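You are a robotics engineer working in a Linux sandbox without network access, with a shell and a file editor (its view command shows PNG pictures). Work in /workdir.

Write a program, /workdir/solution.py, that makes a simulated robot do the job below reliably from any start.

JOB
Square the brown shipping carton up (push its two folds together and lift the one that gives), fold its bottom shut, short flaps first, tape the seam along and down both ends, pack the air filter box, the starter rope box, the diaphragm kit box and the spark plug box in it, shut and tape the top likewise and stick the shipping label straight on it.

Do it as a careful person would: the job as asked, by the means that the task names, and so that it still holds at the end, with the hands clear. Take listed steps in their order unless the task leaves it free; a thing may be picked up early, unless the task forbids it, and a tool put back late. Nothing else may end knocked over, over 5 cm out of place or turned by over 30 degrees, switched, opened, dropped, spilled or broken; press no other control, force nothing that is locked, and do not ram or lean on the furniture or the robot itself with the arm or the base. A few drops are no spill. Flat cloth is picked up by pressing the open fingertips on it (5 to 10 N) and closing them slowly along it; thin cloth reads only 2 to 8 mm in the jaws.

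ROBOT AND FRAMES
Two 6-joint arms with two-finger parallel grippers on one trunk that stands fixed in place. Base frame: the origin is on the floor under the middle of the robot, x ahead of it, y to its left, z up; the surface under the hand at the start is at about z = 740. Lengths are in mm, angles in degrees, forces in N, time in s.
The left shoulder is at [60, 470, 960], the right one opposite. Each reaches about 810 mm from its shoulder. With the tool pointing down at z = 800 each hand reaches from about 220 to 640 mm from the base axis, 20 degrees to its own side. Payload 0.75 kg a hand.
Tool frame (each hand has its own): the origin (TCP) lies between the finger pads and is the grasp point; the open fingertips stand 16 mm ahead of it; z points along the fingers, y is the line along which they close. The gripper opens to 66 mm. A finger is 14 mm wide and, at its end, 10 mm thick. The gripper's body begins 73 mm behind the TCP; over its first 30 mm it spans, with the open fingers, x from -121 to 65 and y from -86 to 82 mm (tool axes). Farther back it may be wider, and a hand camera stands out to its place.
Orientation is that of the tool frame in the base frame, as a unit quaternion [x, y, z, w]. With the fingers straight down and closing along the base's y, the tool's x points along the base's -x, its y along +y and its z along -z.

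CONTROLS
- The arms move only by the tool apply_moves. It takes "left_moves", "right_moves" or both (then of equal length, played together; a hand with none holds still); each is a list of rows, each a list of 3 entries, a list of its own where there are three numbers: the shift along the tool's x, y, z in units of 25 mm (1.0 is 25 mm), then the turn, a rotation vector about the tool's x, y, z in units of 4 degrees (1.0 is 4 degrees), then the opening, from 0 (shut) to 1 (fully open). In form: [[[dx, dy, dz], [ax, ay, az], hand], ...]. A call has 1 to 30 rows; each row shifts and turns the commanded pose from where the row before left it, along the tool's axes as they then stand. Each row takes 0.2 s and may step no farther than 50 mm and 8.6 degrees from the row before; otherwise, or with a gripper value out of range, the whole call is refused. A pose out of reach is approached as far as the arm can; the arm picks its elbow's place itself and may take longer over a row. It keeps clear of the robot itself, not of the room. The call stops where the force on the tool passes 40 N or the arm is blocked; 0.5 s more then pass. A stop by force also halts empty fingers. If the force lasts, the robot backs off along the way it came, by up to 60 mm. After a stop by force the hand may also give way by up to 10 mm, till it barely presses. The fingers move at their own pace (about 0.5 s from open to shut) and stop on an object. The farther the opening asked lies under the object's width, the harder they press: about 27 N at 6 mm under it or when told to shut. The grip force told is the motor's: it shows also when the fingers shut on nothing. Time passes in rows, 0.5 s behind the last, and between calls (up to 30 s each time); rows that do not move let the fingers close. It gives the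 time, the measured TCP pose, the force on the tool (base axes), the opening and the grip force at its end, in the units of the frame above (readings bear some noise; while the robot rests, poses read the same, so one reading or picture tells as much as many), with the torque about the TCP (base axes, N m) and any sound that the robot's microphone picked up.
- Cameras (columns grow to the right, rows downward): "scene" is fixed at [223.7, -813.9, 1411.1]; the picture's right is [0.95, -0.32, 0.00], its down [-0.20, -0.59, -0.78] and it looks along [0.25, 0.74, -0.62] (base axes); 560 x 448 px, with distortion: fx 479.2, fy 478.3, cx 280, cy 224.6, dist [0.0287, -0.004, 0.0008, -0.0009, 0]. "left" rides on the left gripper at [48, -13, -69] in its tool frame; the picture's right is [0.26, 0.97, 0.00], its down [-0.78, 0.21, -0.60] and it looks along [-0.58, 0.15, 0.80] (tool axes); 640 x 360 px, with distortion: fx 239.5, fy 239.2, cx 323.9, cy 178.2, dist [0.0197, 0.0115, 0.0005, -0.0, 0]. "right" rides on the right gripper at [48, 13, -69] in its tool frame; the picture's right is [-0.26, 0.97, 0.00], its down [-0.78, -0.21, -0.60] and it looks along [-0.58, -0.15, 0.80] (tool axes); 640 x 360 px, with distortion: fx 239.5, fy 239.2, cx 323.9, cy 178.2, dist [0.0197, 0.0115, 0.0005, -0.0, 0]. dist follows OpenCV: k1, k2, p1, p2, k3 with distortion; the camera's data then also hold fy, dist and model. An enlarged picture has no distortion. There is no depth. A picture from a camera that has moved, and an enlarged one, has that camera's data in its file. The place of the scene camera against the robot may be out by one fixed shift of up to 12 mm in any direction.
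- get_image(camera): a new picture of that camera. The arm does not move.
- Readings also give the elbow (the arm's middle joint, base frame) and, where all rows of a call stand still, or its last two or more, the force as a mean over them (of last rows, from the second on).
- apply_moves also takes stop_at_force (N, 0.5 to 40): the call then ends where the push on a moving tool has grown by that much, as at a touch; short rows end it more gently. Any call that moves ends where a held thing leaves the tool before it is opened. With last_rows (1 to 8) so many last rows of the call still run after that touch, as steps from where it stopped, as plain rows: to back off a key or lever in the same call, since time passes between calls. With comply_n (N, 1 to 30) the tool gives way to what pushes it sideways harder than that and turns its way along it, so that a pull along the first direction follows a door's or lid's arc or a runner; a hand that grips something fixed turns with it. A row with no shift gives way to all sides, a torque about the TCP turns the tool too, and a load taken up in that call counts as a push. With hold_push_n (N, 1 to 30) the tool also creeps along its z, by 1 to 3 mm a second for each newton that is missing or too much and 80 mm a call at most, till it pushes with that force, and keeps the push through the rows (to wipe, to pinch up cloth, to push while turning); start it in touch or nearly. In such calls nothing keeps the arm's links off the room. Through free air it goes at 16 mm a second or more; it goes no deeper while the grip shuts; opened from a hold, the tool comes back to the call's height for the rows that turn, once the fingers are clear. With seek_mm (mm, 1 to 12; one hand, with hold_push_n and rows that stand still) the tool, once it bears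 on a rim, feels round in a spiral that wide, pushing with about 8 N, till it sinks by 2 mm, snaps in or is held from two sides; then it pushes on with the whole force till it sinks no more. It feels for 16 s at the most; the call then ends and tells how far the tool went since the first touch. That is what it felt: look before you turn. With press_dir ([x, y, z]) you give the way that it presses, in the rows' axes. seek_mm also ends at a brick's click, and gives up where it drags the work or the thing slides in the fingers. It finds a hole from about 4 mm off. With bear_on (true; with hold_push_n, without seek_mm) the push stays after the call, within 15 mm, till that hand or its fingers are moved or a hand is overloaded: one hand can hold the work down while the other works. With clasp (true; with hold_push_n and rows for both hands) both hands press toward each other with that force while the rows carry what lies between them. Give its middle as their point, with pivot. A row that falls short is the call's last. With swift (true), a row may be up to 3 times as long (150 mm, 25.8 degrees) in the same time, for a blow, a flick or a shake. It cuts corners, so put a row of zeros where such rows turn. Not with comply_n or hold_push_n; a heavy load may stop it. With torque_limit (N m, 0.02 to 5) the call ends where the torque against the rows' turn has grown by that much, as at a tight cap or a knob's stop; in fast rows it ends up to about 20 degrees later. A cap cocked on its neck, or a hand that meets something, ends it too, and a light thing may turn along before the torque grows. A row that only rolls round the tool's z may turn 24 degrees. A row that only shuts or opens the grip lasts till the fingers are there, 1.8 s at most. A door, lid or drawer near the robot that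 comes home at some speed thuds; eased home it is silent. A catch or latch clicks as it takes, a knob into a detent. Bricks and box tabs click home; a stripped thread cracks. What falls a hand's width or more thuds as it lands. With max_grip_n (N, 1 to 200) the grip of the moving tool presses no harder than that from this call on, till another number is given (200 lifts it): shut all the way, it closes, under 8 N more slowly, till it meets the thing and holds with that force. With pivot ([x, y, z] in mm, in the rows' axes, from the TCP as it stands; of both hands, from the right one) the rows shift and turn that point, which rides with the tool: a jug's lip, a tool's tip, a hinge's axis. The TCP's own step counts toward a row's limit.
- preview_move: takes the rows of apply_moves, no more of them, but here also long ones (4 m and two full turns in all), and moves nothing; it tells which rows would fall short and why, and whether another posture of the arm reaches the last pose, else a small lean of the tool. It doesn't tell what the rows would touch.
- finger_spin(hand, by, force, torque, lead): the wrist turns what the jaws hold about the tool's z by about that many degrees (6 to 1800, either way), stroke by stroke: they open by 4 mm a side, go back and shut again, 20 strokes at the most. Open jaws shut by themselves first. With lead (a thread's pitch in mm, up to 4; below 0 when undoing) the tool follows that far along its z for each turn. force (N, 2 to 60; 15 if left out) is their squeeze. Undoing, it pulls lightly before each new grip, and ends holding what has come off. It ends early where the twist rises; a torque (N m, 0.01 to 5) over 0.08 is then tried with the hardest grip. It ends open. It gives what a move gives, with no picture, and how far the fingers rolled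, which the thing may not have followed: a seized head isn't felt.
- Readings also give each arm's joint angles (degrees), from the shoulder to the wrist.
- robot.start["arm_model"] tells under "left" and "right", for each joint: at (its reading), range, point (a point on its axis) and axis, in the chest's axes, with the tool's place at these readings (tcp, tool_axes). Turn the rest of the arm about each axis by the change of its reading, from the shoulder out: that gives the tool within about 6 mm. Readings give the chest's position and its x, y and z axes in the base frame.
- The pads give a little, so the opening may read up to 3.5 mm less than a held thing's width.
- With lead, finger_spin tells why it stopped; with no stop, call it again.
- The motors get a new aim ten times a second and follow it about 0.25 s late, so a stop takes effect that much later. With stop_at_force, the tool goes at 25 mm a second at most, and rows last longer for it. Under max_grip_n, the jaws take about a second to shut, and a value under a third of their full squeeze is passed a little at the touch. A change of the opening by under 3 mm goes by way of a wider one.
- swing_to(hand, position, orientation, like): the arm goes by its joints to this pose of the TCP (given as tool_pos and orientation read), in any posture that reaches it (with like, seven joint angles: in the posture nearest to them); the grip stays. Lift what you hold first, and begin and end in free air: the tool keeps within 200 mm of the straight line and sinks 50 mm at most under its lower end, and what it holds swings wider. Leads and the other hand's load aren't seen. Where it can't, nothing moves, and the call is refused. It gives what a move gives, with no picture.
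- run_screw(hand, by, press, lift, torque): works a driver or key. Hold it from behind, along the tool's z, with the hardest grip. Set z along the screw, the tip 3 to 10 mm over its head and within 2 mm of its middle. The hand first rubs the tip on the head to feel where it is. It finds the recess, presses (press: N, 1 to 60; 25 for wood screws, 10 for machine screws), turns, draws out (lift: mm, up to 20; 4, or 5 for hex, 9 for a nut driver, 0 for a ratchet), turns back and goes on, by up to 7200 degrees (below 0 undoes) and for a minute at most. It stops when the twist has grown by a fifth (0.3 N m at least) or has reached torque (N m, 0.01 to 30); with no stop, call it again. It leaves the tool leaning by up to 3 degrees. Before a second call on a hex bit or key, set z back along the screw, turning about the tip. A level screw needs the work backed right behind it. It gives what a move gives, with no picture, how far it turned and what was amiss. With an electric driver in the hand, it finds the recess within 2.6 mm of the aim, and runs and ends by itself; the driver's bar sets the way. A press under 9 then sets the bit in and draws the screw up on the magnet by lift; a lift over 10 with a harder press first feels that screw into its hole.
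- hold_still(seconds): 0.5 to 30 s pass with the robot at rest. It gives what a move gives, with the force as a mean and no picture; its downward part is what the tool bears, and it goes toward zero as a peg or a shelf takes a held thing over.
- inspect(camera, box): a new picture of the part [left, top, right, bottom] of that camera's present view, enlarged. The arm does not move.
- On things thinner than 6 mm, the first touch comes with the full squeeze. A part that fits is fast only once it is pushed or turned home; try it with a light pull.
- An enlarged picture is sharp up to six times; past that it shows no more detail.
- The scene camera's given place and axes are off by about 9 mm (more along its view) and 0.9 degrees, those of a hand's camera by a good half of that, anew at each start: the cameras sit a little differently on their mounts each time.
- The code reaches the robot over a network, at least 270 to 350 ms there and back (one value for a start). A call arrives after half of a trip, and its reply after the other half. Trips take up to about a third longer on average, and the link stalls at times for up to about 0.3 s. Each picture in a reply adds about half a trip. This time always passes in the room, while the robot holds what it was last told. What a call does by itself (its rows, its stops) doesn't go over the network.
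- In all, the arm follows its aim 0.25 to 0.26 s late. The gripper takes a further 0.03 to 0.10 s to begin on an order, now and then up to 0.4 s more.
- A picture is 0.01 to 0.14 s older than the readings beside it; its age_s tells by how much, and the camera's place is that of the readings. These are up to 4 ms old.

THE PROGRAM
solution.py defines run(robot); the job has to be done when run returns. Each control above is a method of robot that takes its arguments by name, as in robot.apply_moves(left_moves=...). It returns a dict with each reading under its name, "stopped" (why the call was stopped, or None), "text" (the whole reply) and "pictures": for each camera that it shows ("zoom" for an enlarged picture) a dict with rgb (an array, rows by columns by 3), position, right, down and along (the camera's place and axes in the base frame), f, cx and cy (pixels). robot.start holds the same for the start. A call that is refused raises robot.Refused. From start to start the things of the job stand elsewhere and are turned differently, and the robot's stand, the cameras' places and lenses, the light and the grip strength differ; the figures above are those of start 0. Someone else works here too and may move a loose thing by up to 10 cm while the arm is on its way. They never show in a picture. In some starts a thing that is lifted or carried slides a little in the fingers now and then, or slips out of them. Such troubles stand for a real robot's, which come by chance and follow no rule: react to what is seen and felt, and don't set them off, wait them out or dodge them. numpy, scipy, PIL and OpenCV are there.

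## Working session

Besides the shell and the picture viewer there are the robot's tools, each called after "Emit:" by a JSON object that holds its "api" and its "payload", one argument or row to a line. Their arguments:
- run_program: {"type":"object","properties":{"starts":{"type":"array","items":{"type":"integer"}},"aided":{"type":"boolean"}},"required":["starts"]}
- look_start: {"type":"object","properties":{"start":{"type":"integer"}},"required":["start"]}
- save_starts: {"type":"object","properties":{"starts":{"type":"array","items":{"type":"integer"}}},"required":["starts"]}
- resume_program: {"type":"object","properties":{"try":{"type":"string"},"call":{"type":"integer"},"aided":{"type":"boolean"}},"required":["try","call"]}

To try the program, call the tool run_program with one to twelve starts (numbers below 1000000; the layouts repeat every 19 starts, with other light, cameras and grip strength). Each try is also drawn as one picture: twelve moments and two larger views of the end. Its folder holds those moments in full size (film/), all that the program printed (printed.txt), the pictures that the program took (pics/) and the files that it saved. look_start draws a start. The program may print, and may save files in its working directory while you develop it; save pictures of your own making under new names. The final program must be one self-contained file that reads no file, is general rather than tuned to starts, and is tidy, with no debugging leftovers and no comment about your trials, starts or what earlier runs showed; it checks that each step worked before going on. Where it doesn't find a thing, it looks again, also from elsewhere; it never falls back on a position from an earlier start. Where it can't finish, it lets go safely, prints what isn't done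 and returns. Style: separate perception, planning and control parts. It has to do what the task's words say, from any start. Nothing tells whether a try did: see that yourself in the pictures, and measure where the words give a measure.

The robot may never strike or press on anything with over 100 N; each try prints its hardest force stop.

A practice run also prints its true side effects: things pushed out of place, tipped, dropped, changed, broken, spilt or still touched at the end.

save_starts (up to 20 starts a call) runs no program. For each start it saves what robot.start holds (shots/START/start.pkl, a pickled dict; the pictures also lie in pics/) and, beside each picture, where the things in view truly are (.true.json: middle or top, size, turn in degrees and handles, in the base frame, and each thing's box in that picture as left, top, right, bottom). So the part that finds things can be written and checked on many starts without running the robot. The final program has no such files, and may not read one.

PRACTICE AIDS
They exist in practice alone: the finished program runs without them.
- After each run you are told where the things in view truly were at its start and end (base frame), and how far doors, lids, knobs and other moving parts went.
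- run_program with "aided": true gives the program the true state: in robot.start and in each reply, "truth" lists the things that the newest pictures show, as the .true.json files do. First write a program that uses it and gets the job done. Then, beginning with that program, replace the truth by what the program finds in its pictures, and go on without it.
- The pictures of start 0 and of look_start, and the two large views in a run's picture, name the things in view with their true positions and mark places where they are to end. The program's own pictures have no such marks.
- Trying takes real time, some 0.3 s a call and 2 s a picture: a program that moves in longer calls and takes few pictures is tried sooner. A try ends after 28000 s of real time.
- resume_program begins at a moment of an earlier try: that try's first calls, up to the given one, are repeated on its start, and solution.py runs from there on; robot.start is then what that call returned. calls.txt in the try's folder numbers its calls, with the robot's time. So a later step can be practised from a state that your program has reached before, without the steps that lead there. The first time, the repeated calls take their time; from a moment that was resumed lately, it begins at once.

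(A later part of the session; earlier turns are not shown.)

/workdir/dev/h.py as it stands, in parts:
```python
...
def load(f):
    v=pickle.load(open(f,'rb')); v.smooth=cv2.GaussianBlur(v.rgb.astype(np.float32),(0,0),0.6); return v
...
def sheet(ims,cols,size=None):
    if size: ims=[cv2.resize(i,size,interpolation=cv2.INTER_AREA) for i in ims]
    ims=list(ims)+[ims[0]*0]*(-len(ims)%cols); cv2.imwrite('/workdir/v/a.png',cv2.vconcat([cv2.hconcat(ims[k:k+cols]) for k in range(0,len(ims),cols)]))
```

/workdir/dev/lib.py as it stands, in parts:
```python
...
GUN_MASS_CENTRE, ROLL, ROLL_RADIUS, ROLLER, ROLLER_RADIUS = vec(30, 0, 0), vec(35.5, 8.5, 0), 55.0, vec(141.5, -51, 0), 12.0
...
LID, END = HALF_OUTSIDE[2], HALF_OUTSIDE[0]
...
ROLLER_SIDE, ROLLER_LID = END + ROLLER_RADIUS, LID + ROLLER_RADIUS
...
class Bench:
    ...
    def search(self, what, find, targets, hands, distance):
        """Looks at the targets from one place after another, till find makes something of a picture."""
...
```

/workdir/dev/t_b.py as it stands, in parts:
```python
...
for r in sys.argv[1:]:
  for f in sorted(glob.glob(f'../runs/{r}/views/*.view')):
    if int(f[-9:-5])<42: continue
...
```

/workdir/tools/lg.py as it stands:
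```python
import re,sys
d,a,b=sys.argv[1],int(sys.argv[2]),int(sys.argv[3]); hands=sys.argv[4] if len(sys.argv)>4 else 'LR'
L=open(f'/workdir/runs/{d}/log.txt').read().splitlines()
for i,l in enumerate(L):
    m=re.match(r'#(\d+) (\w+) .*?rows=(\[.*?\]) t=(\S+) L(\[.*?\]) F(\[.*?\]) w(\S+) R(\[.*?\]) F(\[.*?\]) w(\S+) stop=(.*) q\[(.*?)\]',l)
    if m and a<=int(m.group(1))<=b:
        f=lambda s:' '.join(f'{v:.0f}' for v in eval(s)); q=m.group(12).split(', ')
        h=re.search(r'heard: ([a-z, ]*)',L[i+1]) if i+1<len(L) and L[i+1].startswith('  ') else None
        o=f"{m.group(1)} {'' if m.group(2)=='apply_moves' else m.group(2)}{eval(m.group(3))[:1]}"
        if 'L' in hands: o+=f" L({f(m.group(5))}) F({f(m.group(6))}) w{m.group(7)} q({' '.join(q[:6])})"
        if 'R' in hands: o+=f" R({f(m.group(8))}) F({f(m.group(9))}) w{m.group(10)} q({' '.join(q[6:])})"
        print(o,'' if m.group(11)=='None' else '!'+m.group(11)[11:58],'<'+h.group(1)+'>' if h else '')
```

```bash
cd /workdir; cut -c1-200 runs/075_start57/notes.txt; echo; grep -n "roller\|FAIL\|slip\|tape" runs/075_start66/notes.txt | cut -c1-150 | head -90; cd dev; cat t_e.py; python3 t_e.py 075
```

```text
[0 t0 c1] == 0 calibrating the arms
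[39 t98 c18] calibrate_arms  flat [ 392. -119.] -68 c 2 err [-3.  1.] 0.1 
[40 t113 c18] CK s1 call 40
[40 t113 c18] == 1 finding the things
[52 t135 c28] survey  air[625 -78]-34(-4,-0,0) sta[480  86]70(-2,1,-0) dia[551 182]16(-3,3,-1) spa[318  80]12(-4,4,-0) gun -5,1,1 label -3,-1,-0
[53 t145 c28] CK s2 call 53
[53 t145 c28] == 2 making room
[58 t153 c29] see_box spa  air[625 -78]-34(-4,-0,0) sta[480  86]70(-2,1,-0) dia[551 182]16(-3,3,-1) spa[318  76]12(-4,0,-0) gun -5,1,1 label -3,-1,-0
[63 t161 c29] take_box spa  True
[70 t171 c29] put_box_down  air[625 -78]-34(-4,-0,0) sta[480  86]70(-2,1,-0) dia[551 182]16(-3,3,-1) spa[310 290]0(-5,3,1) gun -5,1,1 label -3,-1,-0
[75 t178 c29] see_box sta  air[625 -78]-34(-4,-0,0) sta[479  86]69(-3,1,-1) dia[551 182]16(-3,3,-1) spa[310 290]0(-5,3,1) gun -5,1,1 label -3,-1,-0
[81 t187 c30] take_box sta  True
[88 t199 c30] put_box_down  air[625 -78]-34(-4,-0,0) dia[551 182]16(-3,3,-1) spa[310 290]0(-5,3,1) sta[410 310]90(-3,2,1) gun -5,1,1 label -3,-1,-0
[94 t211 c31] see_box dia  air[625 -78]-34(-4,-0,0) dia[548 179]17(-6,0,0) spa[310 290]0(-5,3,1) sta[410 310]90(-3,2,1) gun -5,1,1 label -3,-1,-0
[99 t219 c31] take_box dia  True
[107 t231 c31] put_box_down  air[625 -78]-34(-4,-0,0) spa[310 290]0(-5,3,1) sta[410 310]90(-3,2,1) dia[500 300]0(-7,2,1) gun -5,1,1 label -3,-1,-0
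[107 t231 c31] take_box air  False
[109 t234 c32] see_box air air[625 -76]-35(-4,2,-1) spa[310 290]0(-5,3,1) sta[410 310]90(-3,2,1) dia[500 300]0(-7,2,1) gun -5,1,1 label -3,-1,-0
[120 t274 c40] see_box air air[636  23]-36(-4,3,1) spa[310 290]0(-5,3,1) sta[410 310]90(-3,2,1) dia[500 300]0(-7,2,1) gun -5,1,1 label -3,-1,-0
[120 t274 c40] fetch_box air air[636  23]-36(-4,3,1) spa[310 290]0(-5,3,1) sta[410 310]90(-3,2,1) dia[500 300]0(-7,2,1) gun -5,1,1 label -3,-1,-0
[120 t274 c40] take_box air  False
[122 t278 c42] see_box air air[636  23]-37(-4,3,0) spa[310 290]0(-5,3,1) sta[410 310]90(-3,2,1) dia[500 300]0(-7,2,1) gun -5,1,1 label -3,-1,-0
[122 t278 c42] FAIL in fetch_box there is no way to get at the air filter box
[126 t288 c43] recover  flat [ 392. -119.] -68 c 2 err [-3.  1.] -0.0 
[126 t288 c43] take_box air  False
[128 t293 c45] see_box air air[637  23]-37(-3,3,0) spa[310 290]0(-5,3,1) sta[410 310]90(-3,2,1) dia[500 300]0(-7,2,1) gun -5,1,1 label -3,-1,-0
[128 t293 c45] FAIL in fetch_box there is no way to get at the air filter box
[132 t304 c46] recover  flat [ 392. -119.] -68 c 2 err [-3.  1.] -0.0 
[132 t304 c46] take_box air  False
[134 t310 c48] see_box air air[636  23]-37(-4,3,0) spa[310 290]0(-5,3,1) sta[410 310]90(-3,2,1) dia[500 300]0(-7,2,1) gun -5,1,1 label -3,-1,-0
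[134 t310 c49] FAIL in fetch_box there is no way to get at the air filter box
[138 t320 c49] recover  flat [ 392. -119.] -68 c 2 err [-3.  1.] -0.0 
[138 t320 c49] take_box air  False
[140 t326 c51] see_box air air[637  23]-37(-3,3,0) spa[310 290]0(-5,3,1) sta[410 310]90(-3,2,1) dia[500 300]0(-7,2,1) gun -5,1,1 label -3,-1,-0
[140 t326 c52] FAIL in fetch_box there is no way to get at the air filter box
[144 t336 c52] recover  flat [ 392. -119.] -68 c 2 err [-3.  1.] -0.0 

66:[274 t660 c99] gun_slip  1.21083579374167
67:[276 t668 c99] gun_slip  3.035287936755541
68:[287 t695 c100]   roller true[-71.   4.  63.] t23 s2 bel[-72.  -0.  63.] t23 w21.9 279:rip 280:rip 282:rip 283:rip, rip 286:rip, rip, rip
69:[289 t702 c100]   roller true[-127.   -1.   51.] t50 s3 bel[-129.   -1.   49.] t50 w21.9 288:rip, rip
70:[291 t704 c100]   roller true[-128.   -2.   44.] t51 s4 bel[-129.   -1.   43.] t52 w21.9 
71:[293 t706 c100]   roller true[-128.   -3.   33.] t52 s5 bel[-121.   -3.   42.] t57 w22.8 
72:[295 t708 c100]   roller true[-129.   -3.    6.] t48 s4 bel[-119.   -2.   19.] t53 w22.8 
73:[297 t710 c100]   roller true[-132.    1.   10.] t47 s3 bel[-122.    0.   19.] t53 w22.8 
74:[302 t729 c101] gun_slip  3.602931492009278
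75:[305 t737 c101] gun_slip  6.743031490641291
77:[311 t744 c102] tape_seam  true K[416 -33 866] y-64 Z[0 0] c87 B[90 90 90 90] T[-0 -0 2 -0] err [-1.  1.  1.] 1.5 
79:[317 t753 c103] FAIL in check_tape the tape is missing on the left end
86:[355 t834 c117] gun_slip  1.6004166611007826
87:[357 t840 c117] gun_slip  5.398512009721855
88:[368 t868 c118]   roller true[-68.   8.  64.] t23 s-1 bel[-70.   4.  62.] t23 w21.8 361:rip 363:snap, rip 364:rip, rip 367:rip, rip, rip
89:[370 t875 c118]   roller true[-126.    3.   49.] t49 s0 bel[-127.    1.   48.] t50 w21.8 369:rip, rip
90:[372 t877 c118]   roller true[-128.    3.   44.] t51 s-0 bel[-128.    3.   42.] t51 w21.8 
91:[374 t879 c118]   roller true[-128.   -1.   36.] t53 s1 bel[-123.   -1.   42.] t57 w22.6 
92:[376 t881 c118]   roller true[-128.    1.   12.] t48 s2 bel[-120.    1.   18.] t52 w22.7 
93:[378 t883 c118]   roller true[-128.    6.   12.] t49 s0 bel[-122.    4.   18.] t53 w22.7 
94:[383 t902 c119] gun_slip  4.2385957561620655
95:[386 t910 c119] gun_slip  3.964186510418688
97:[392 t917 c119] tape_seam  true K[416 -33 866] y-64 Z[0 0] c87 B[90 90 90 90] T[-0 -0 2 -0] err [1. 1. 1.] 1.0 
99:[398 t926 c120] FAIL in check_tape the tape is missing on the left end
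106:[436 t1005 c133] gun_slip  1.2829216186701065
107:[438 t1012 c133] gun_slip  5.088713649672848
108:[449 t1040 c134]   roller true[-67.   8.  64.] t24 s-0 bel[-70.   2.  62.] t23 w21.8 444:rip 445:rip, rip 446:rip 448:rip, rip, rip
109:[451 t1047 c134]   roller true[-127.    4.   49.] t49 s0 bel[-128.    1.   48.] t50 w21.8 450:rip, rip
110:[453 t1049 c134]   roller true[-125.    4.   41.] t52 s1 bel[-129.    1.   39.] t52 w21.8 
111:[455 t1051 c134]   roller true[-127.    2.   30.] t52 s1 bel[-120.    0.   38.] t57 w22.8 
112:[457 t1053 c134]   roller true[-128.    2.    6.] t48 s1 bel[-119.    0.   15.] t53 w22.8 
113:[459 t1055 c134]   roller true[-131.    6.    7.] t47 s-0 bel[-121.    3.   16.] t53 w22.7 
114:[464 t1074 c135] gun_slip  6.258339032948557
115:[467 t1082 c135] gun_slip  5.3536750708634
117:[473 t1089 c135] tape_seam  true K[416 -33 866] y-64 Z[0 0] c87 B[90 90 90 90] T[-0 -0 1 0] err [1. 1. 1.] 0.7 
119:[479 t1098 c137] FAIL in check_tape the tape is missing on the left end
126:[516 t1179 c152] gun_slip  1.4673358273222088
127:[518 t1187 c153] gun_slip  5.254036812219444
128:[529 t1214 c153]   roller true[-68.   9.  64.] t23 s-0 bel[-70.   4.  61.] t23 w21.8 524:rip 525:rip, rip 528:rip, rip, rip
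129:[531 t1221 c153]   roller true[-103.   11.   70.] t54 s-1 bel[-106.   12.   65.] t54 w21.8 530:rip, rip
130:[533 t1223 c153]   roller true[-99.  10.  72.] t58 s-1 bel[-106.   12.   64.] t56 w22.3 
131:[535 t1225 c153]   roller true[-99.  11.  74.] t60 s-3 bel[-109.   13.   63.] t56 w22.5 
132:[537 t1226 c153]   roller true[-100.   12.   75.] t61 s-5 bel[-112.   15.   61.] t56 w23.0 
133:[539 t1228 c154]   roller true[-99.  14.  77.] t62 s-5 bel[-114.   17.   61.] t57 w22.9 
134:[539 t1228 c154] FAIL in tape_seam the tape gun does not get over the carton's edge
135:[545 t1248 c156] gun_slip  14.63705453265439
136:[548 t1259 c157] gun_slip  6.570597188918304
from h import *
ims=[]
for f in sorted(glob.glob(f'../runs/{sys.argv[1]}_start*/end_*.png')):
    im=cv2.imread(f); im=cv2.resize(im,(400,225),interpolation=cv2.INTER_AREA); cv2.putText(im,f.split('start')[1][:-4],(5,20),0,0.6,(255,255,255),2); ims.append(im)
sheet(ims,4)
```

View /workdir/v/a.png

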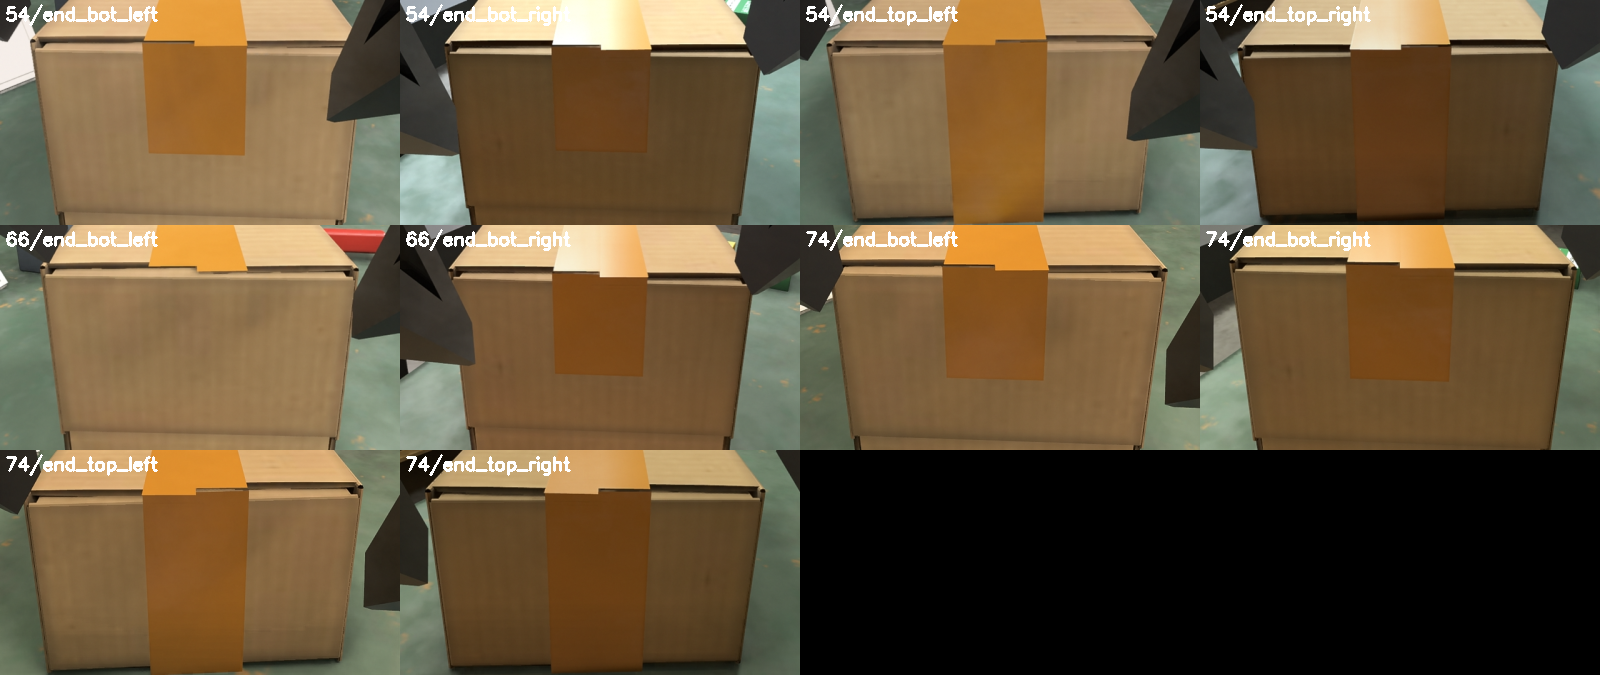

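```bash
cd /workdir; for s in 74 54; do grep -n "roller\|FAIL\|slip\|tape_seam\|see_label\|peel" runs/075_start$s/notes.txt | cut -c1-150 | head -50; done; sed -n '76,78p' runs/075_start66/notes.txt; python3 -c "
import sys; sys.path.insert(0,'dev')
from lib import *
print(END,LID,ROLLER_SIDE,ROLLER_RADIUS)"; python3 tools/lg.py 075_start66 286 301 R
```

```text
15:[93 t218 c34] FAIL in take_box the diaphragm kit box was missed
68:[289 t671 c97] gun_slip  3.305633324643709
69:[291 t678 c97] gun_slip  2.078949188243284
70:[302 t706 c98]   roller true[-69.   3.  64.] t23 s2 bel[-69.   3.  65.] t24 w21.6 294:rip 295:rip 297:rip 298:rip, rip 301:rip, rip, rip
71:[304 t713 c98]   roller true[-128.   -7.   48.] t50 s3 bel[-129.    0.   50.] t50 w21.6 303:rip, rip
72:[306 t715 c98]   roller true[-128.   -8.   42.] t51 s2 bel[-129.   -2.   44.] t52 w21.6 
73:[308 t717 c98]   roller true[-128.  -13.   35.] t54 s4 bel[-128.   -5.   39.] t55 w21.6 307:rip
74:[310 t719 c98]   roller true[-130.  -17.   30.] t55 s4 bel[-128.   -7.   36.] t57 w21.7 
75:[312 t721 c98]   roller true[-129.  -17.   28.] t55 s5 bel[-126.   -8.   37.] t58 w22.1 
76:[314 t722 c98]   roller true[-129.  -18.   27.] t56 s5 bel[-123.   -9.   38.] t60 w22.3 
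77:[316 t725 c98]   roller true[-129.  -18.    2.] t53 s5 bel[-121.   -9.   15.] t58 w22.7 315:rip
78:[318 t727 c98]   roller true[-134.   -5.    9.] t48 s4 bel[-123.    1.   21.] t53 w22.7 
79:[323 t746 c99] gun_slip  13.961806476011166
80:[325 t753 c102] gun_slip  14.792630600615285
81:[327 t757 c102] gun_slip  4.50557232597521
83:[333 t764 c102] tape_seam  true K[418 -29 866] y-65 Z[0 0] c87 B[90 90 90 90] T[-0 -0 2 0] err [4. 0. 1.] 2.4 
130:[552 t1273 c183] gun_slip  48.7919002578634
131:[553 t1273 c183] gun_slip  0.1355983060441573
132:[555 t1278 c183] gun_slip  1.1197243346171581
136:[572 t1299 c184] gun_slip  3.446609045792853
139:[596 t1336 c193] gun_slip  18.85318645939703
140:[601 t1346 c194] gun_slip  6.069773308465588
144:[619 t1370 c195] gun_slip  2.46977575154283
145:[621 t1378 c195] gun_slip  10.971222773457344
146:[634 t1408 c196]   roller true[-65.   7.  64.] t25 s2 bel[-64.   6.  65.] t25 w21.9 626:rip 627:rip 629:rip 630:rip, rip 633:rip, rip, rip
147:[636 t1415 c196]   roller true[-127.   -1.   45.] t51 s3 bel[-127.    1.   50.] t52 w22.0 635:rip, rip
148:[638 t1417 c196]   roller true[-127.   -0.   34.] t52 s2 bel[-127.   -0.   36.] t53 w21.9 
149:[640 t1419 c196]   roller true[-126.   -5.   27.] t54 s4 bel[-126.   -4.   31.] t55 w21.9 639:rip
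150:[642 t1421 c196]   roller true[-127.   -9.   22.] t55 s3 bel[-125.   -6.   27.] t56 w22.0 
151:[644 t1422 c196]   roller true[-126.   -9.   19.] t56 s4 bel[-123.   -7.   25.] t57 w22.5 
152:[646 t1424 c196]   roller true[-127.  -11.   10.] t55 s4 bel[-118.   -8.   23.] t59 w22.7 645:rip
153:[648 t1426 c196]   roller true[-126.  -11.   -1.] t53 s5 bel[-116.   -9.   12.] t57 w23.0 647:snap, rip
154:[650 t1428 c196]   roller true[-129.    3.   -0.] t49 s3 bel[-117.    1.   13.] t54 w23.0 
155:[655 t1450 c197] gun_slip  15.020212906591963
156:[659 t1458 c197] gun_slip  7.570144406719489
158:[665 t1466 c198] tape_seam  true K[424 -33 792] y-65 Z[0 0] c88 B[90 90 90 90] T[90 90 90 90] err [ 1. -0.  1.] 0.4 
166:[719 t1582 c215] peel_label  true K[394  98 792] y-93 Z[0 0] c88 B[90 90 90 90] T[90 90 90 90] err [ 0. -0.  0.] 0.1 
55:[231 t561 c77] FAIL in gun_slip the tape gun is not in the hand
58:[252 t595 c83] gun_slip  10.97656870487752
59:[257 t601 c84] gun_slip  7.40159994770009
63:[273 t623 c85] gun_slip  2.1925050432748563
64:[275 t631 c85] gun_slip  9.954170248795826
65:[287 t660 c86]   roller true[-67.   5.  64.] t24 s2 bel[-67.   3.  65.] t24 w22.0 279:rip 280:rip 282:rip 283:rip, rip 286:rip, rip, rip
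66:[289 t667 c86]   roller true[-128.   -5.   47.] t49 s3 bel[-130.   -0.   49.] t50 w22.0 288:rip, rip
67:[291 t669 c86]   roller true[-128.   -5.   42.] t51 s3 bel[-129.    1.   43.] t52 w22.0 
68:[293 t671 c86]   roller true[-128.   -9.   35.] t54 s5 bel[-129.   -4.   38.] t55 w22.0 292:rip
69:[295 t673 c86]   roller true[-128.  -11.   32.] t54 s5 bel[-127.   -5.   38.] t56 w22.3 
70:[297 t675 c86]   roller true[-129.  -12.   25.] t54 s6 bel[-123.   -5.   37.] t58 w22.7 296:rip
71:[299 t678 c86]   roller true[-130.  -12.    2.] t51 s6 bel[-121.   -6.   15.] t56 w23.0 298:rip
72:[301 t680 c86]   roller true[-132.   -2.    9.] t48 s4 bel[-123.    2.   19.] t53 w23.0 
73:[306 t700 c87] gun_slip  2.875904256934116
74:[309 t709 c88] gun_slip  11.872735401080336
76:[315 t717 c88] tape_seam  true K[412 -30 866] y-63 Z[0 0] c88 B[90 90 90 90] T[-0 -0 4 -0] err [ 4. -1.  1.] 2.1 
94:[393 t904 c110] FAIL in pack stopped in row 1 (left hand): the held thing left the tool; the commanded pose is now the measured one
129:[544 t1264 c172] gun_slip  8.732280257589057
130:[546 t1272 c172] gun_slip  2.920756808052695
131:[557 t1300 c173]   roller true[-69.   6.  63.] t23 s0 bel[-71.   3.  68.] t23 w22.0 549:rip 550:rip 552:rip 553:rip, rip 556:rip, rip, rip
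132:[559 t1307 c173]   roller true[-124.    3.   54.] t50 s1 bel[-128.    1.   57.] t50 w22.0 558:rip, rip
133:[561 t1309 c173]   roller true[-127.    1.   43.] t51 s1 bel[-131.   -1.   46.] t52 w22.0 
134:[563 t1312 c173]   roller true[-127.   -3.   37.] t54 s2 bel[-129.   -4.   43.] t55 w22.0 
135:[565 t1314 c173]   roller true[-127.   -3.   37.] t54 s3 bel[-127.   -4.   45.] t56 w22.2 
136:[567 t1316 c173]   roller true[-126.   -6.   32.] t55 s3 bel[-124.   -6.   42.] t58 w22.4 
137:[569 t1318 c173]   roller true[-128.   -6.   26.] t55 s3 bel[-121.   -7.   41.] t59 w22.8 
138:[571 t1320 c173]   roller true[-126.   -7.    2.] t51 s3 bel[-117.   -8.   20.] t57 w23.1 570:rip
139:[573 t1322 c174]   roller true[-132.    6.    7.] t47 s2 bel[-121.    3.   25.] t53 w23.1 
140:[578 t1344 c174] gun_slip  2.086251369560628
141:[581 t1353 c177] gun_slip  15.366909880287798
142:[584 t1358 c177] gun_slip  1.4254785747742638
144:[590 t1366 c177] tape_seam  true K[421 -32 792] y-65 Z[0 0] c88 B[90 90 90 90] T[90 90 90 90] err [ 2. -2.  0.] -0.3 
152:[641 t1483 c193] peel_label  true K[396 101 792] y-92 Z[0 0] c88 B[90 90 90 90] T[90 90 90 90] err [ 2. -3.  0.] 0.3 
[310 t744 c102] put_gun_down  true K[416 -33 866] y-64 Z[0 0] c87 B[90 90 90 90] T[-0 -0 2 -0] err [-1.  1.  1.] 1.5 300:snap
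[311 t744 c102] tape_seam  true K[416 -33 866] y-64 Z[0 0] c87 B[90 90 90 90] T[-0 -0 2 -0] err [-1.  1.  1.] 1.5 
[317 t753 c103] see_carton  true K[415 -33 866] y-64 Z[0 0] c87 B[90 90 90 90] T[-0 -0 2 -0] err [-1.  1.  1.] 0.3 
113.5 52.55 125.5 12.0
286 [23] R(369 58 1112) F(-1 -6 4) w21.9 q(72 26 90 -127 56 -72)  <rip, rip, rip>
288 [27] R(306 177 1059) F(-2 -10 -3) w21.9 q(81 45 64 -117 52 -110)  <rip, rip>
290 [3] R(304 180 1050) F(-1 -6 -2) w21.9 q(81 46 64 -118 52 -110)  
292 [3] R(300 183 1037) F(-2 3 -2) w22.8 q(81 47 65 -118 51 -114)  
294 [4] R(305 174 1022) F(-0 3 -0) w22.8 q(81 47 68 -122 54 -107)  
296 [2] R(309 176 1025) F(-2 -9 -3) w22.8 q(81 48 65 -120 54 -108)  
298 [8] R(308 177 1025) F(-1 -8 -3) w22.8 q(81 48 65 -120 54 -108)  
299 [15] R(308 177 1025) F(-0 -7 -2) w22.8 q(81 48 65 -120 54 -108)  
300 [30] R(323 -70 1192) F(-0 -0 -3) w22.2 q(76 49 35 -112 122 -143)  <snap>
301 [21] R(575 -337 1168) F(7 4 -5) w22.2 q(34 15 95 -109 71 -113)  
```

```bash
cd /workdir; grep -m1 "^#293" -B3 runs/075_start66/log.txt | cut -c1-420; python3 - <<'E'
import glob,re,collections
res={}
for f in sorted(glob.glob('/workdir/runs/0[5-7]*/log.txt')):
    st=int(f.split('start')[1].split('/')[0]); g=[];sh=[]
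    for l in open(f):
        m=re.findall(r' w([\d.]+)(?: g([\d.]+))?',l)
        if len(m)==2 and m[1][1]:
            w,s=float(m[1][0]),float(m[1][1])
            if 20.5<w<23 and s>5: g.append(s)
    if g: res[st]=round(sorted(g)[len(g)//2],1)
print(res)
E
ls runs/075_start66/pics | sed -n '95,125p' | tr '\n' ' '
```

```text
#290 apply_moves {} rows=[3] t=703.8 L[437.2, 57.5, 926.9] F[0.8, 0.4, 21.9] w0.0 R[303.8, 179.8, 1050.0] F[-0.9, -5.6, -2.3] w21.9 stop=None q[31, 34, 84, 68, 62, 72, 81, 46, 64, -118, 52, -110] g17.0,21.0
#291 get_image {'camera': 'scene'}
#292 apply_moves {} rows=[3] t=705.8 L[437.2, 57.5, 926.9] F[0.6, -0.7, 22.2] w0.0 R[300.3, 182.7, 1037.0] F[-1.7, 3.0, -1.5] w22.8 stop=None q[31, 34, 84, 68, 62, 72, 81, 47, 65, -118, 51, -114] g16.7,20.1
#293 get_image {'camera': 'scene'}
{}
256_left.json 256_left.png 258_right.json 258_right.png 266_left.json 266_left.png 267_right.json 267_right.png 275_left.json 275_left.png 279_right.json 279_right.png 284_left.json 284_left.png 289_scene.json 289_scene.png 298_scene.json 298_scene.png 300_right.json 300_right.png 301_scene.json 301_scene.png 302_right.json 302_right.png 304_right.json 304_right.png 306_right.json 306_right.png 309_right.json 309_right.png 312_scene.json 
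```

```bash
cd /workdir; python3 - <<'E'
import glob,re,collections
res={}
for f in sorted(glob.glob('/workdir/runs/0[5-7]*/log.txt')):
    st=int(f.split('start')[1].split('/')[0]); g=[];sh=[]
    for l in open(f):
        m=re.findall(r' w([\d.]+)',l); k=re.search(r' g([\d.]+),([\d.]+)',l)
        if len(m)==2 and k:
            w,s=float(m[1]),float(k.group(2))
            if 20.5<w<23 and s>5: g.append(s)
            if w<0.5 and s>5: sh.append(s)
    if g: res[st]=(round(sorted(g)[len(g)//2],1),sh and round(sorted(sh)[len(sh)//2],1))
print(sorted(res.items(),key=lambda x:x[1][0]))
E
ls runs/075_start66/pics | grep scene | tr '\n' ' '; ls runs/075_start66/film; grep -n "^29[0-9]\|^ *29[0-9]" runs/075_start66/calls.txt | cut -c1-120
```

```text
[(66, (21.0, 16.5)), (76, (21.1, 16.5)), (57, (21.1, [])), (48, (29.0, 22.6)), (19, (33.0, 25.3)), (45, (33.0, 25.9)), (54, (33.0, 25.8)), (74, (33.0, 25.3)), (22, (33.1, 25.3)), (23, (33.1, 25.6)), (41, (33.1, 25.6)), (42, (33.1, 22.8))]
000_scene.json 000_scene.png 050_scene.json 050_scene.png 146_scene.json 146_scene.png 289_scene.json 289_scene.png 298_scene.json 298_scene.png 301_scene.json 301_scene.png 312_scene.json 312_scene.png 326_scene.json 326_scene.png 328_scene.json 328_scene.png 330_scene.json 330_scene.png 332_scene.json 332_scene.png 334_scene.json 334_scene.png 336_scene.json 336_scene.png 349_scene.json 349_scene.png 350_scene.json 350_scene.png 351_scene.json 351_scene.png 367_scene.json 367_scene.png 378_scene.json 378_scene.png 381_scene.json 381_scene.png 393_scene.json 393_scene.png 407_scene.json 407_scene.png 409_scene.json 409_scene.png 411_scene.json 411_scene.png 413_scene.json 413_scene.png 415_scene.json 415_scene.png 417_scene.json 417_scene.png 430_scene.json 430_scene.png 431_scene.json 431_scene.png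 432_scene.json 432_scene.png 448_scene.json 448_scene.png 459_scene.json 459_scene.png 462_scene.json 462_scene.png 474_scene.json 474_scene.png 488_scene.json 488_scene.png 490_scene.json 490_scene.png 492_scene.json 492_scene.png 494_scene.json 494_scene.png 496_scene.json 496_scene.png 498_scene.json 498_scene.png 511_scene.json 511_scene.png 512_scene.json 512_scene.png 513_scene.json 513_scene.png 529_scene.json 529_scene.png 540_scene.json 540_scene.png 543_scene.json 543_scene.png 554_scene.json 554_scene.png 568_scene.json 568_scene.png 570_scene.json 570_scene.png 572_scene.json 572_scene.png 574_scene.json 574_scene.png 576_scene.json 576_scene.png 578_scene.json 578_scene.png 592_scene.json 592_scene.png 594_scene.json 594_scene.png 00_0s.png
01_144s.png
02_376s.png
03_704s.png
04_814s.png
05_883s.png
06_1047s.png
07_1055s.png
08_1119s.png
09_1214s.png
10_1227s.png
11_1269s.png
290:290 703.8 s apply_moves
291:291 704.1 s get_image
292:292 705.8 s apply_moves
293:293 706.1 s get_image
294:294 707.9 s apply_moves
295:295 708.2 s get_image
296:296 709.6 s apply_moves
297:297 710.0 s get_image
298:298 712.6 s apply_moves
299:299 716.6 s apply_moves
```

```bash
cd /workdir/dev; cat > t.py <<'E'
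from h import *
ims=[]
for n in (328,330,332,334,336,349):
    im=cv2.imread(f'../runs/075_start66/pics/{n}_scene.png'); ims.append(cv2.resize(im[40:240,110:350],(480,400),interpolation=cv2.INTER_CUBIC))
sheet(ims,3)
E
python3 t.py; grep -n "GUN\|ROLL\|HANDLE" ../src/a_geometry.py | cut -c1-200; sed -n '15,34p' ../src/e_plan.py
```

```text
346:GUN_LEVEL, GUN_WEIGHT = TABLE + 29, 4.5
347:GUN_MASS_CENTRE, ROLL, ROLL_RADIUS, ROLLER, ROLLER_RADIUS = vec(30, 0, 0), vec(35.5, 8.5, 0), 55.0, vec(141.5, -51, 0), 12.0
348:HANDLE, HANDLE_HALF, HUB_RADIUS = vec(-88.5, -17, 0), vec(65, 11, 15), 37.0
349:GUN_BLOCKS = ([(Pose(HANDLE), HANDLE_HALF), (Pose((110, -38, 0)), vec(44, 25, 29))] +
350:              [(Pose(ROLL, rot_z(turn)), vec(52, 22, 29)) for turn in range(0, 180, 45)])
352:GUN_RESTS = [Pose(29 * UP), Pose(29 * UP, rot_x(180)),


def gripper_points(opening):
    """Points on the gripper's outside, in tool axes, the fingertips' eight first."""
    fingers = np.stack([finger_points(opening, side) for side in (1, -1)], 1).reshape(-1, 3)
    rail = [(x, y, z) for x in (-23, 23) for y in (-84, -42, 0, 42, 84) for z in (-73, -98)]
    cameras = ([(68, y, z) for y in (-30, 0, 30) for z in (-66, -95)] +
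               [(x, y, z) for x in (-70, -121) for y in (-22, 22) for z in (-100, -145)])
    return np.concatenate([fingers, rail, cameras])


def arm_balls(hand, q, opening, load=()):
    """Balls that stand for the arm, its gripper and the points (in tool axes) of what it holds."""
    elbow, wrist, tool = arm_points(hand, q)
    points = tool @ np.concatenate([gripper_points(opening), np.reshape(load, (-1, 3))])
    links = np.concatenate([np.linspace(tool @ vec(0, 0, -115), wrist, 4), np.linspace(wrist, elbow, 9)[1:],
                            np.linspace(elbow, shoulder(hand), 8)[1:]])
    return np.concatenate([points, links]), np.r_[np.zeros(len(points)), np.full(len(links), 40.0)]
```

View /workdir/v/a.png

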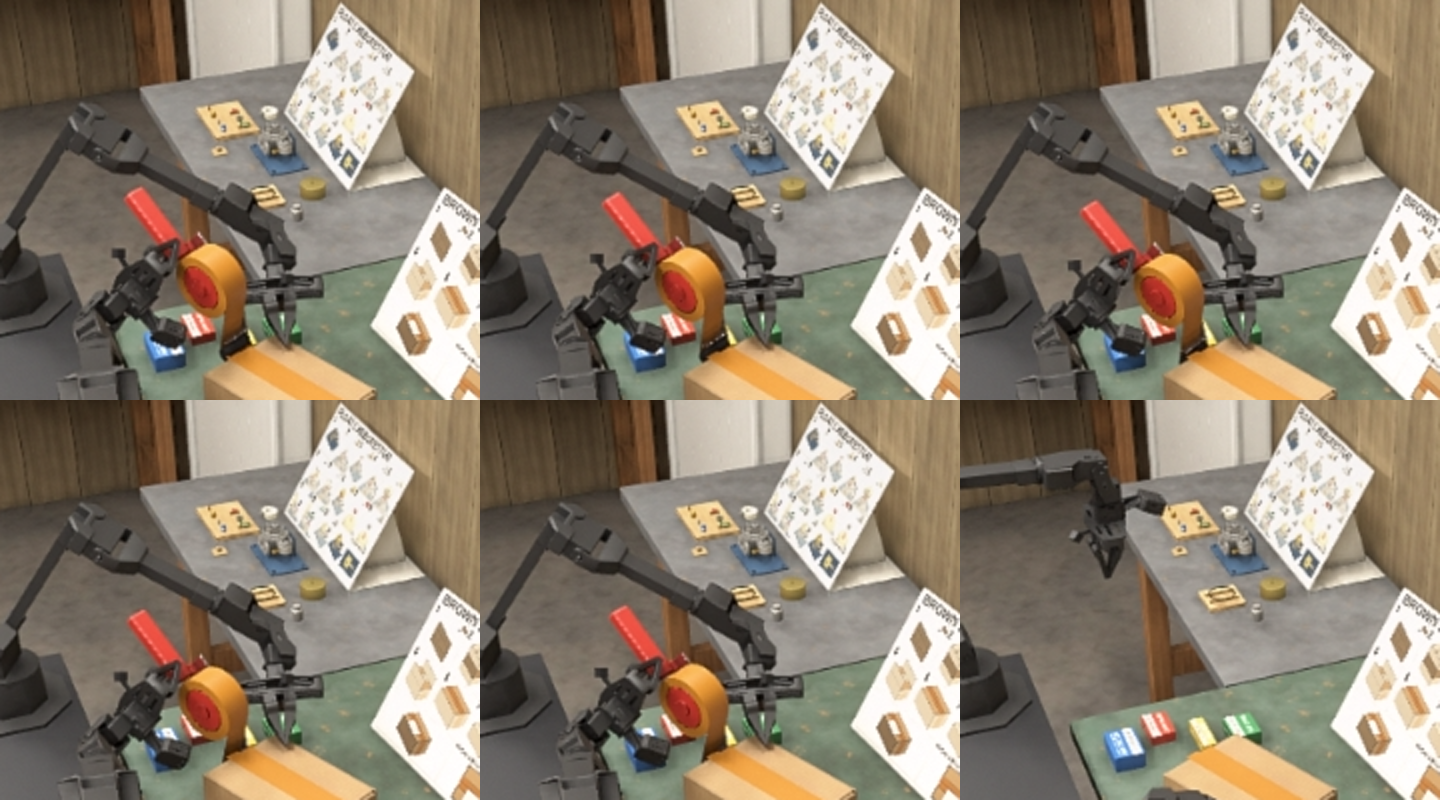

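```bash
cd /workdir; python3 tools/lg.py 075_start66 273 286 R;  python3 tools/lg.py 075_start66 356 366 R; python3 tools/lg.py 075_start54 275 286 R; cat dev/x_grip.py | cut -c1-220; sed -n '/^def finger_points/,/^$/p' src/a_geometry.py; grep -n "FINGER" src/a_geometry.py
```

```text
275 [25] R(528 -278 1052) F(6 3 -10) w21.8 q(26 12 128 -170 64 18)  
277 [2] R(524 -268 1029) F(0 0 -1) w21.8 q(28 17 129 -168 70 18)  
278 [1] R(522 -269 1025) F(5 2 -9) w21.8 q(28 17 129 -168 69 17)  
279 [5] R(511 -249 1027) F(-2 -7 -2) w22.6 q(32 16 129 -165 69 17)  <rip>
280 [10] R(508 -241 1066) F(2 -4 -10) w23.4 q(33 10 128 -163 61 14)  <rip>
281 [18] R(484 -184 1112) F(-5 -4 -4) w21.9 q(41 6 123 -157 55 -12)  
282 [3] R(484 -181 1110) F(-2 -4 6) w21.9 q(42 7 122 -155 56 -13)  <rip>
283 [12] R(448 -103 1116) F(-2 -4 5) w21.9 q(54 10 115 -145 56 -30)  <rip, rip>
284 [10] R(448 -102 1116) F(0 -3 6) w21.9 q(54 10 115 -145 56 -31)  
285 [5] R(448 -102 1116) F(-1 -3 4) w21.9 q(54 10 115 -145 56 -31)  
286 [23] R(369 58 1112) F(-1 -6 4) w21.9 q(72 26 90 -127 56 -72)  <rip, rip, rip>
356 [25] R(527 -278 1052) F(4 2 -8) w21.8 q(26 12 128 -171 64 19)  
358 [2] R(522 -266 1029) F(1 -1 -0) w21.8 q(28 17 129 -169 69 18)  
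359 [1] R(524 -269 1026) F(0 1 -1) w21.8 q(27 17 129 -170 69 18)  
360 [5] R(514 -246 1027) F(-4 -5 -1) w22.7 q(31 17 128 -166 69 18)  
361 [10] R(508 -234 1067) F(3 -4 -10) w24.5 q(33 10 127 -164 61 15)  <rip>
362 [19] R(487 -184 1113) F(-4 -4 -3) w21.8 q(41 6 122 -158 55 -11)  
363 [3] R(487 -182 1109) F(-2 -4 7) w21.8 q(41 7 122 -156 56 -12)  <snap, rip>
364 [12] R(452 -103 1114) F(-2 -4 6) w21.8 q(53 11 115 -146 57 -30)  <rip, rip>
365 [10] R(452 -102 1115) F(-0 -4 4) w21.8 q(53 11 115 -146 57 -30)  
366 [5] R(452 -102 1114) F(0 -3 4) w21.8 q(53 11 115 -146 57 -31)  
276 [2] R(543 -268 1042) F(1 0 -2) w21.8 q(26 16 124 -169 64 22)  
277 [1] R(543 -268 1040) F(1 -1 -2) w21.8 q(26 16 125 -169 64 21)  
278 [1] R(543 -267 1038) F(-0 1 -1) w21.8 q(26 16 125 -169 64 21)  
279 [5] R(534 -252 1038) F(7 -2 -6) w21.9 q(30 16 125 -166 64 20)  <rip>
280 [9] R(533 -246 1076) F(3 -4 -10) w22.5 q(30 10 123 -165 56 19)  <rip>
281 [18] R(503 -178 1125) F(-4 -4 -4) w22.0 q(39 6 118 -158 49 -7)  
282 [3] R(502 -175 1123) F(-1 -3 7) w22.1 q(40 7 118 -157 51 -8)  <rip>
283 [12] R(464 -95 1130) F(-1 -3 7) w22.0 q(52 10 111 -147 50 -26)  <rip, rip>
284 [10] R(464 -95 1130) F(0 -3 7) w22.0 q(52 10 111 -147 50 -26)  
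285 [5] R(464 -94 1130) F(0 -1 4) w22.0 q(52 10 111 -147 50 -26)  
286 [23] R(377 67 1124) F(-2 -7 5) w22.0 q(71 26 87 -126 52 -70)  <rip, rip, rip>
from full import *
import lib
def grip_of(lean,x,z=-10): return Pose((x,HANDLE[1],z),rot_y(lean)@POINTING_DOWN)
def slip(job,grip,tag):
    rig=job.rig; v=rig.look('right')
    if 'red tape gun' not in rig.robot.fresh: rig.robot.get_image(camera='scene')
    g=rig.robot.truth['red tape gun']; G=rig.right.pose@grip.inv()
    c,hd=(G.inv()@np.array(p,float) for p in (g['centre'],g['handles'][0])); d=c-hd
    pitch=np.degrees(np.arctan2(-d[2],d[0])); yaw=wrap(bearing(d)-bearing(-HANDLE))
    job.say(f"   {tag} pitch{pitch:.0f} yaw{yaw:.0f} hd{(hd-HANDLE).round()} w{rig.right.width} off{(rig.right.pose.pos-rig.right.goal.pos).round()}",heard(rig))
    R=rot_y(pitch)@rot_z(yaw); return grip.inv()@Pose(hd-R@HANDLE,R)
def experiment(robot,grips):
    job=drive(robot,last=1); rig=job.rig; arm=rig.right; home=None
    for spec in grips:
      try:
        grip=grip_of(*spec); job.say('GRIP',spec); Job.see_gun(job); job.gun_home=home=home or job.gun; tool=job.gun@grip
        job.go('right',tool.advanced(-70),FULL_OPENING); rig.settle('right')
        rig.move(right=[tool],step=15); slip(job,grip,'open')
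        rig.grip('right',0,rows=5); slip(job,grip,'shut')
        job.hold_gun(grip.inv()); rig.move(right=[tool.shifted(30*UP)],step=10); rig.move(right=[tool.shifted(110*UP)]); slip(job,grip,'lifted')
        rig.wait(8); H=slip(job,grip,'waited')
        if H.gap(grip.inv())[1]<8:
            at=Carton.resting(420,-28,-62,0,{}).standing; lib.GUN_GRIP=grip
            job.go('right',at@gun_at(ROLLER_SIDE+30,LID-TAPE_LEG+25,FIRST_TILT,-5)@grip,like=TAPING_START); slip(job,grip,'ready')
            rig.move(right=[at@gun_at(0,LID,20)@grip,at@gun_at(-20,LID,70)@grip],partly=True); slip(job,grip,'tilt70')
            rig.move(right=[at@gun_at(0,LID,20)@grip,at@gun_at(ROLLER_SIDE+30,LID,FIRST_TILT)@grip],partly=True)
            job.go('right',tool.shifted(110*UP)); H=slip(job,grip,'back')
        job.hold_gun(H); tool=home@H.inv(); job.go('right',tool.shifted(90*UP)); rig.move(right=[tool.shifted(15*UP)]); rig.move(right=[tool],step=4)
        job.forget_gun(home); rig.grip('right',50); rig.move(right=[tool.advanced(-70)])
      except Failure as e:
        job.say('FAIL',e); print('fail',spec,e)
        try: job.recover()
        except Failure: return
def finger_points(opening, side):
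    """Points on one finger, in tool axes, from its tip back."""
    return np.array([(k * x, side * (opening / 2 + y * thick), z)
                     for x, thick, z in ((4, 5, TIP), (16, 14, -12), (29, 22, -40)) for k in (1, -1) for y in (0, 1)], float)
```

```bash
cd /workdir/dev; cat > t.py <<'E'
from h import *
ims=[]
for n in ('302_right','304_right','306_right'):
    pass
import glob
for r,n in (('075_start66',272),('075_start66',274),('075_start66',276),('075_start54',273)):
    fs=sorted(glob.glob(f'../runs/{r}/views/*.view')); f=min(fs,key=lambda f:abs(int(f[-9:-5])-n)); v=load(f); im=v.rgb[...,::-1].copy(); cv2.putText(im,f[-24:],(5,25),0,.8,(255,255,0),2); ims.append(im)
sheet(ims,2)
E
python3 t.py
```

```text
(no output)
```

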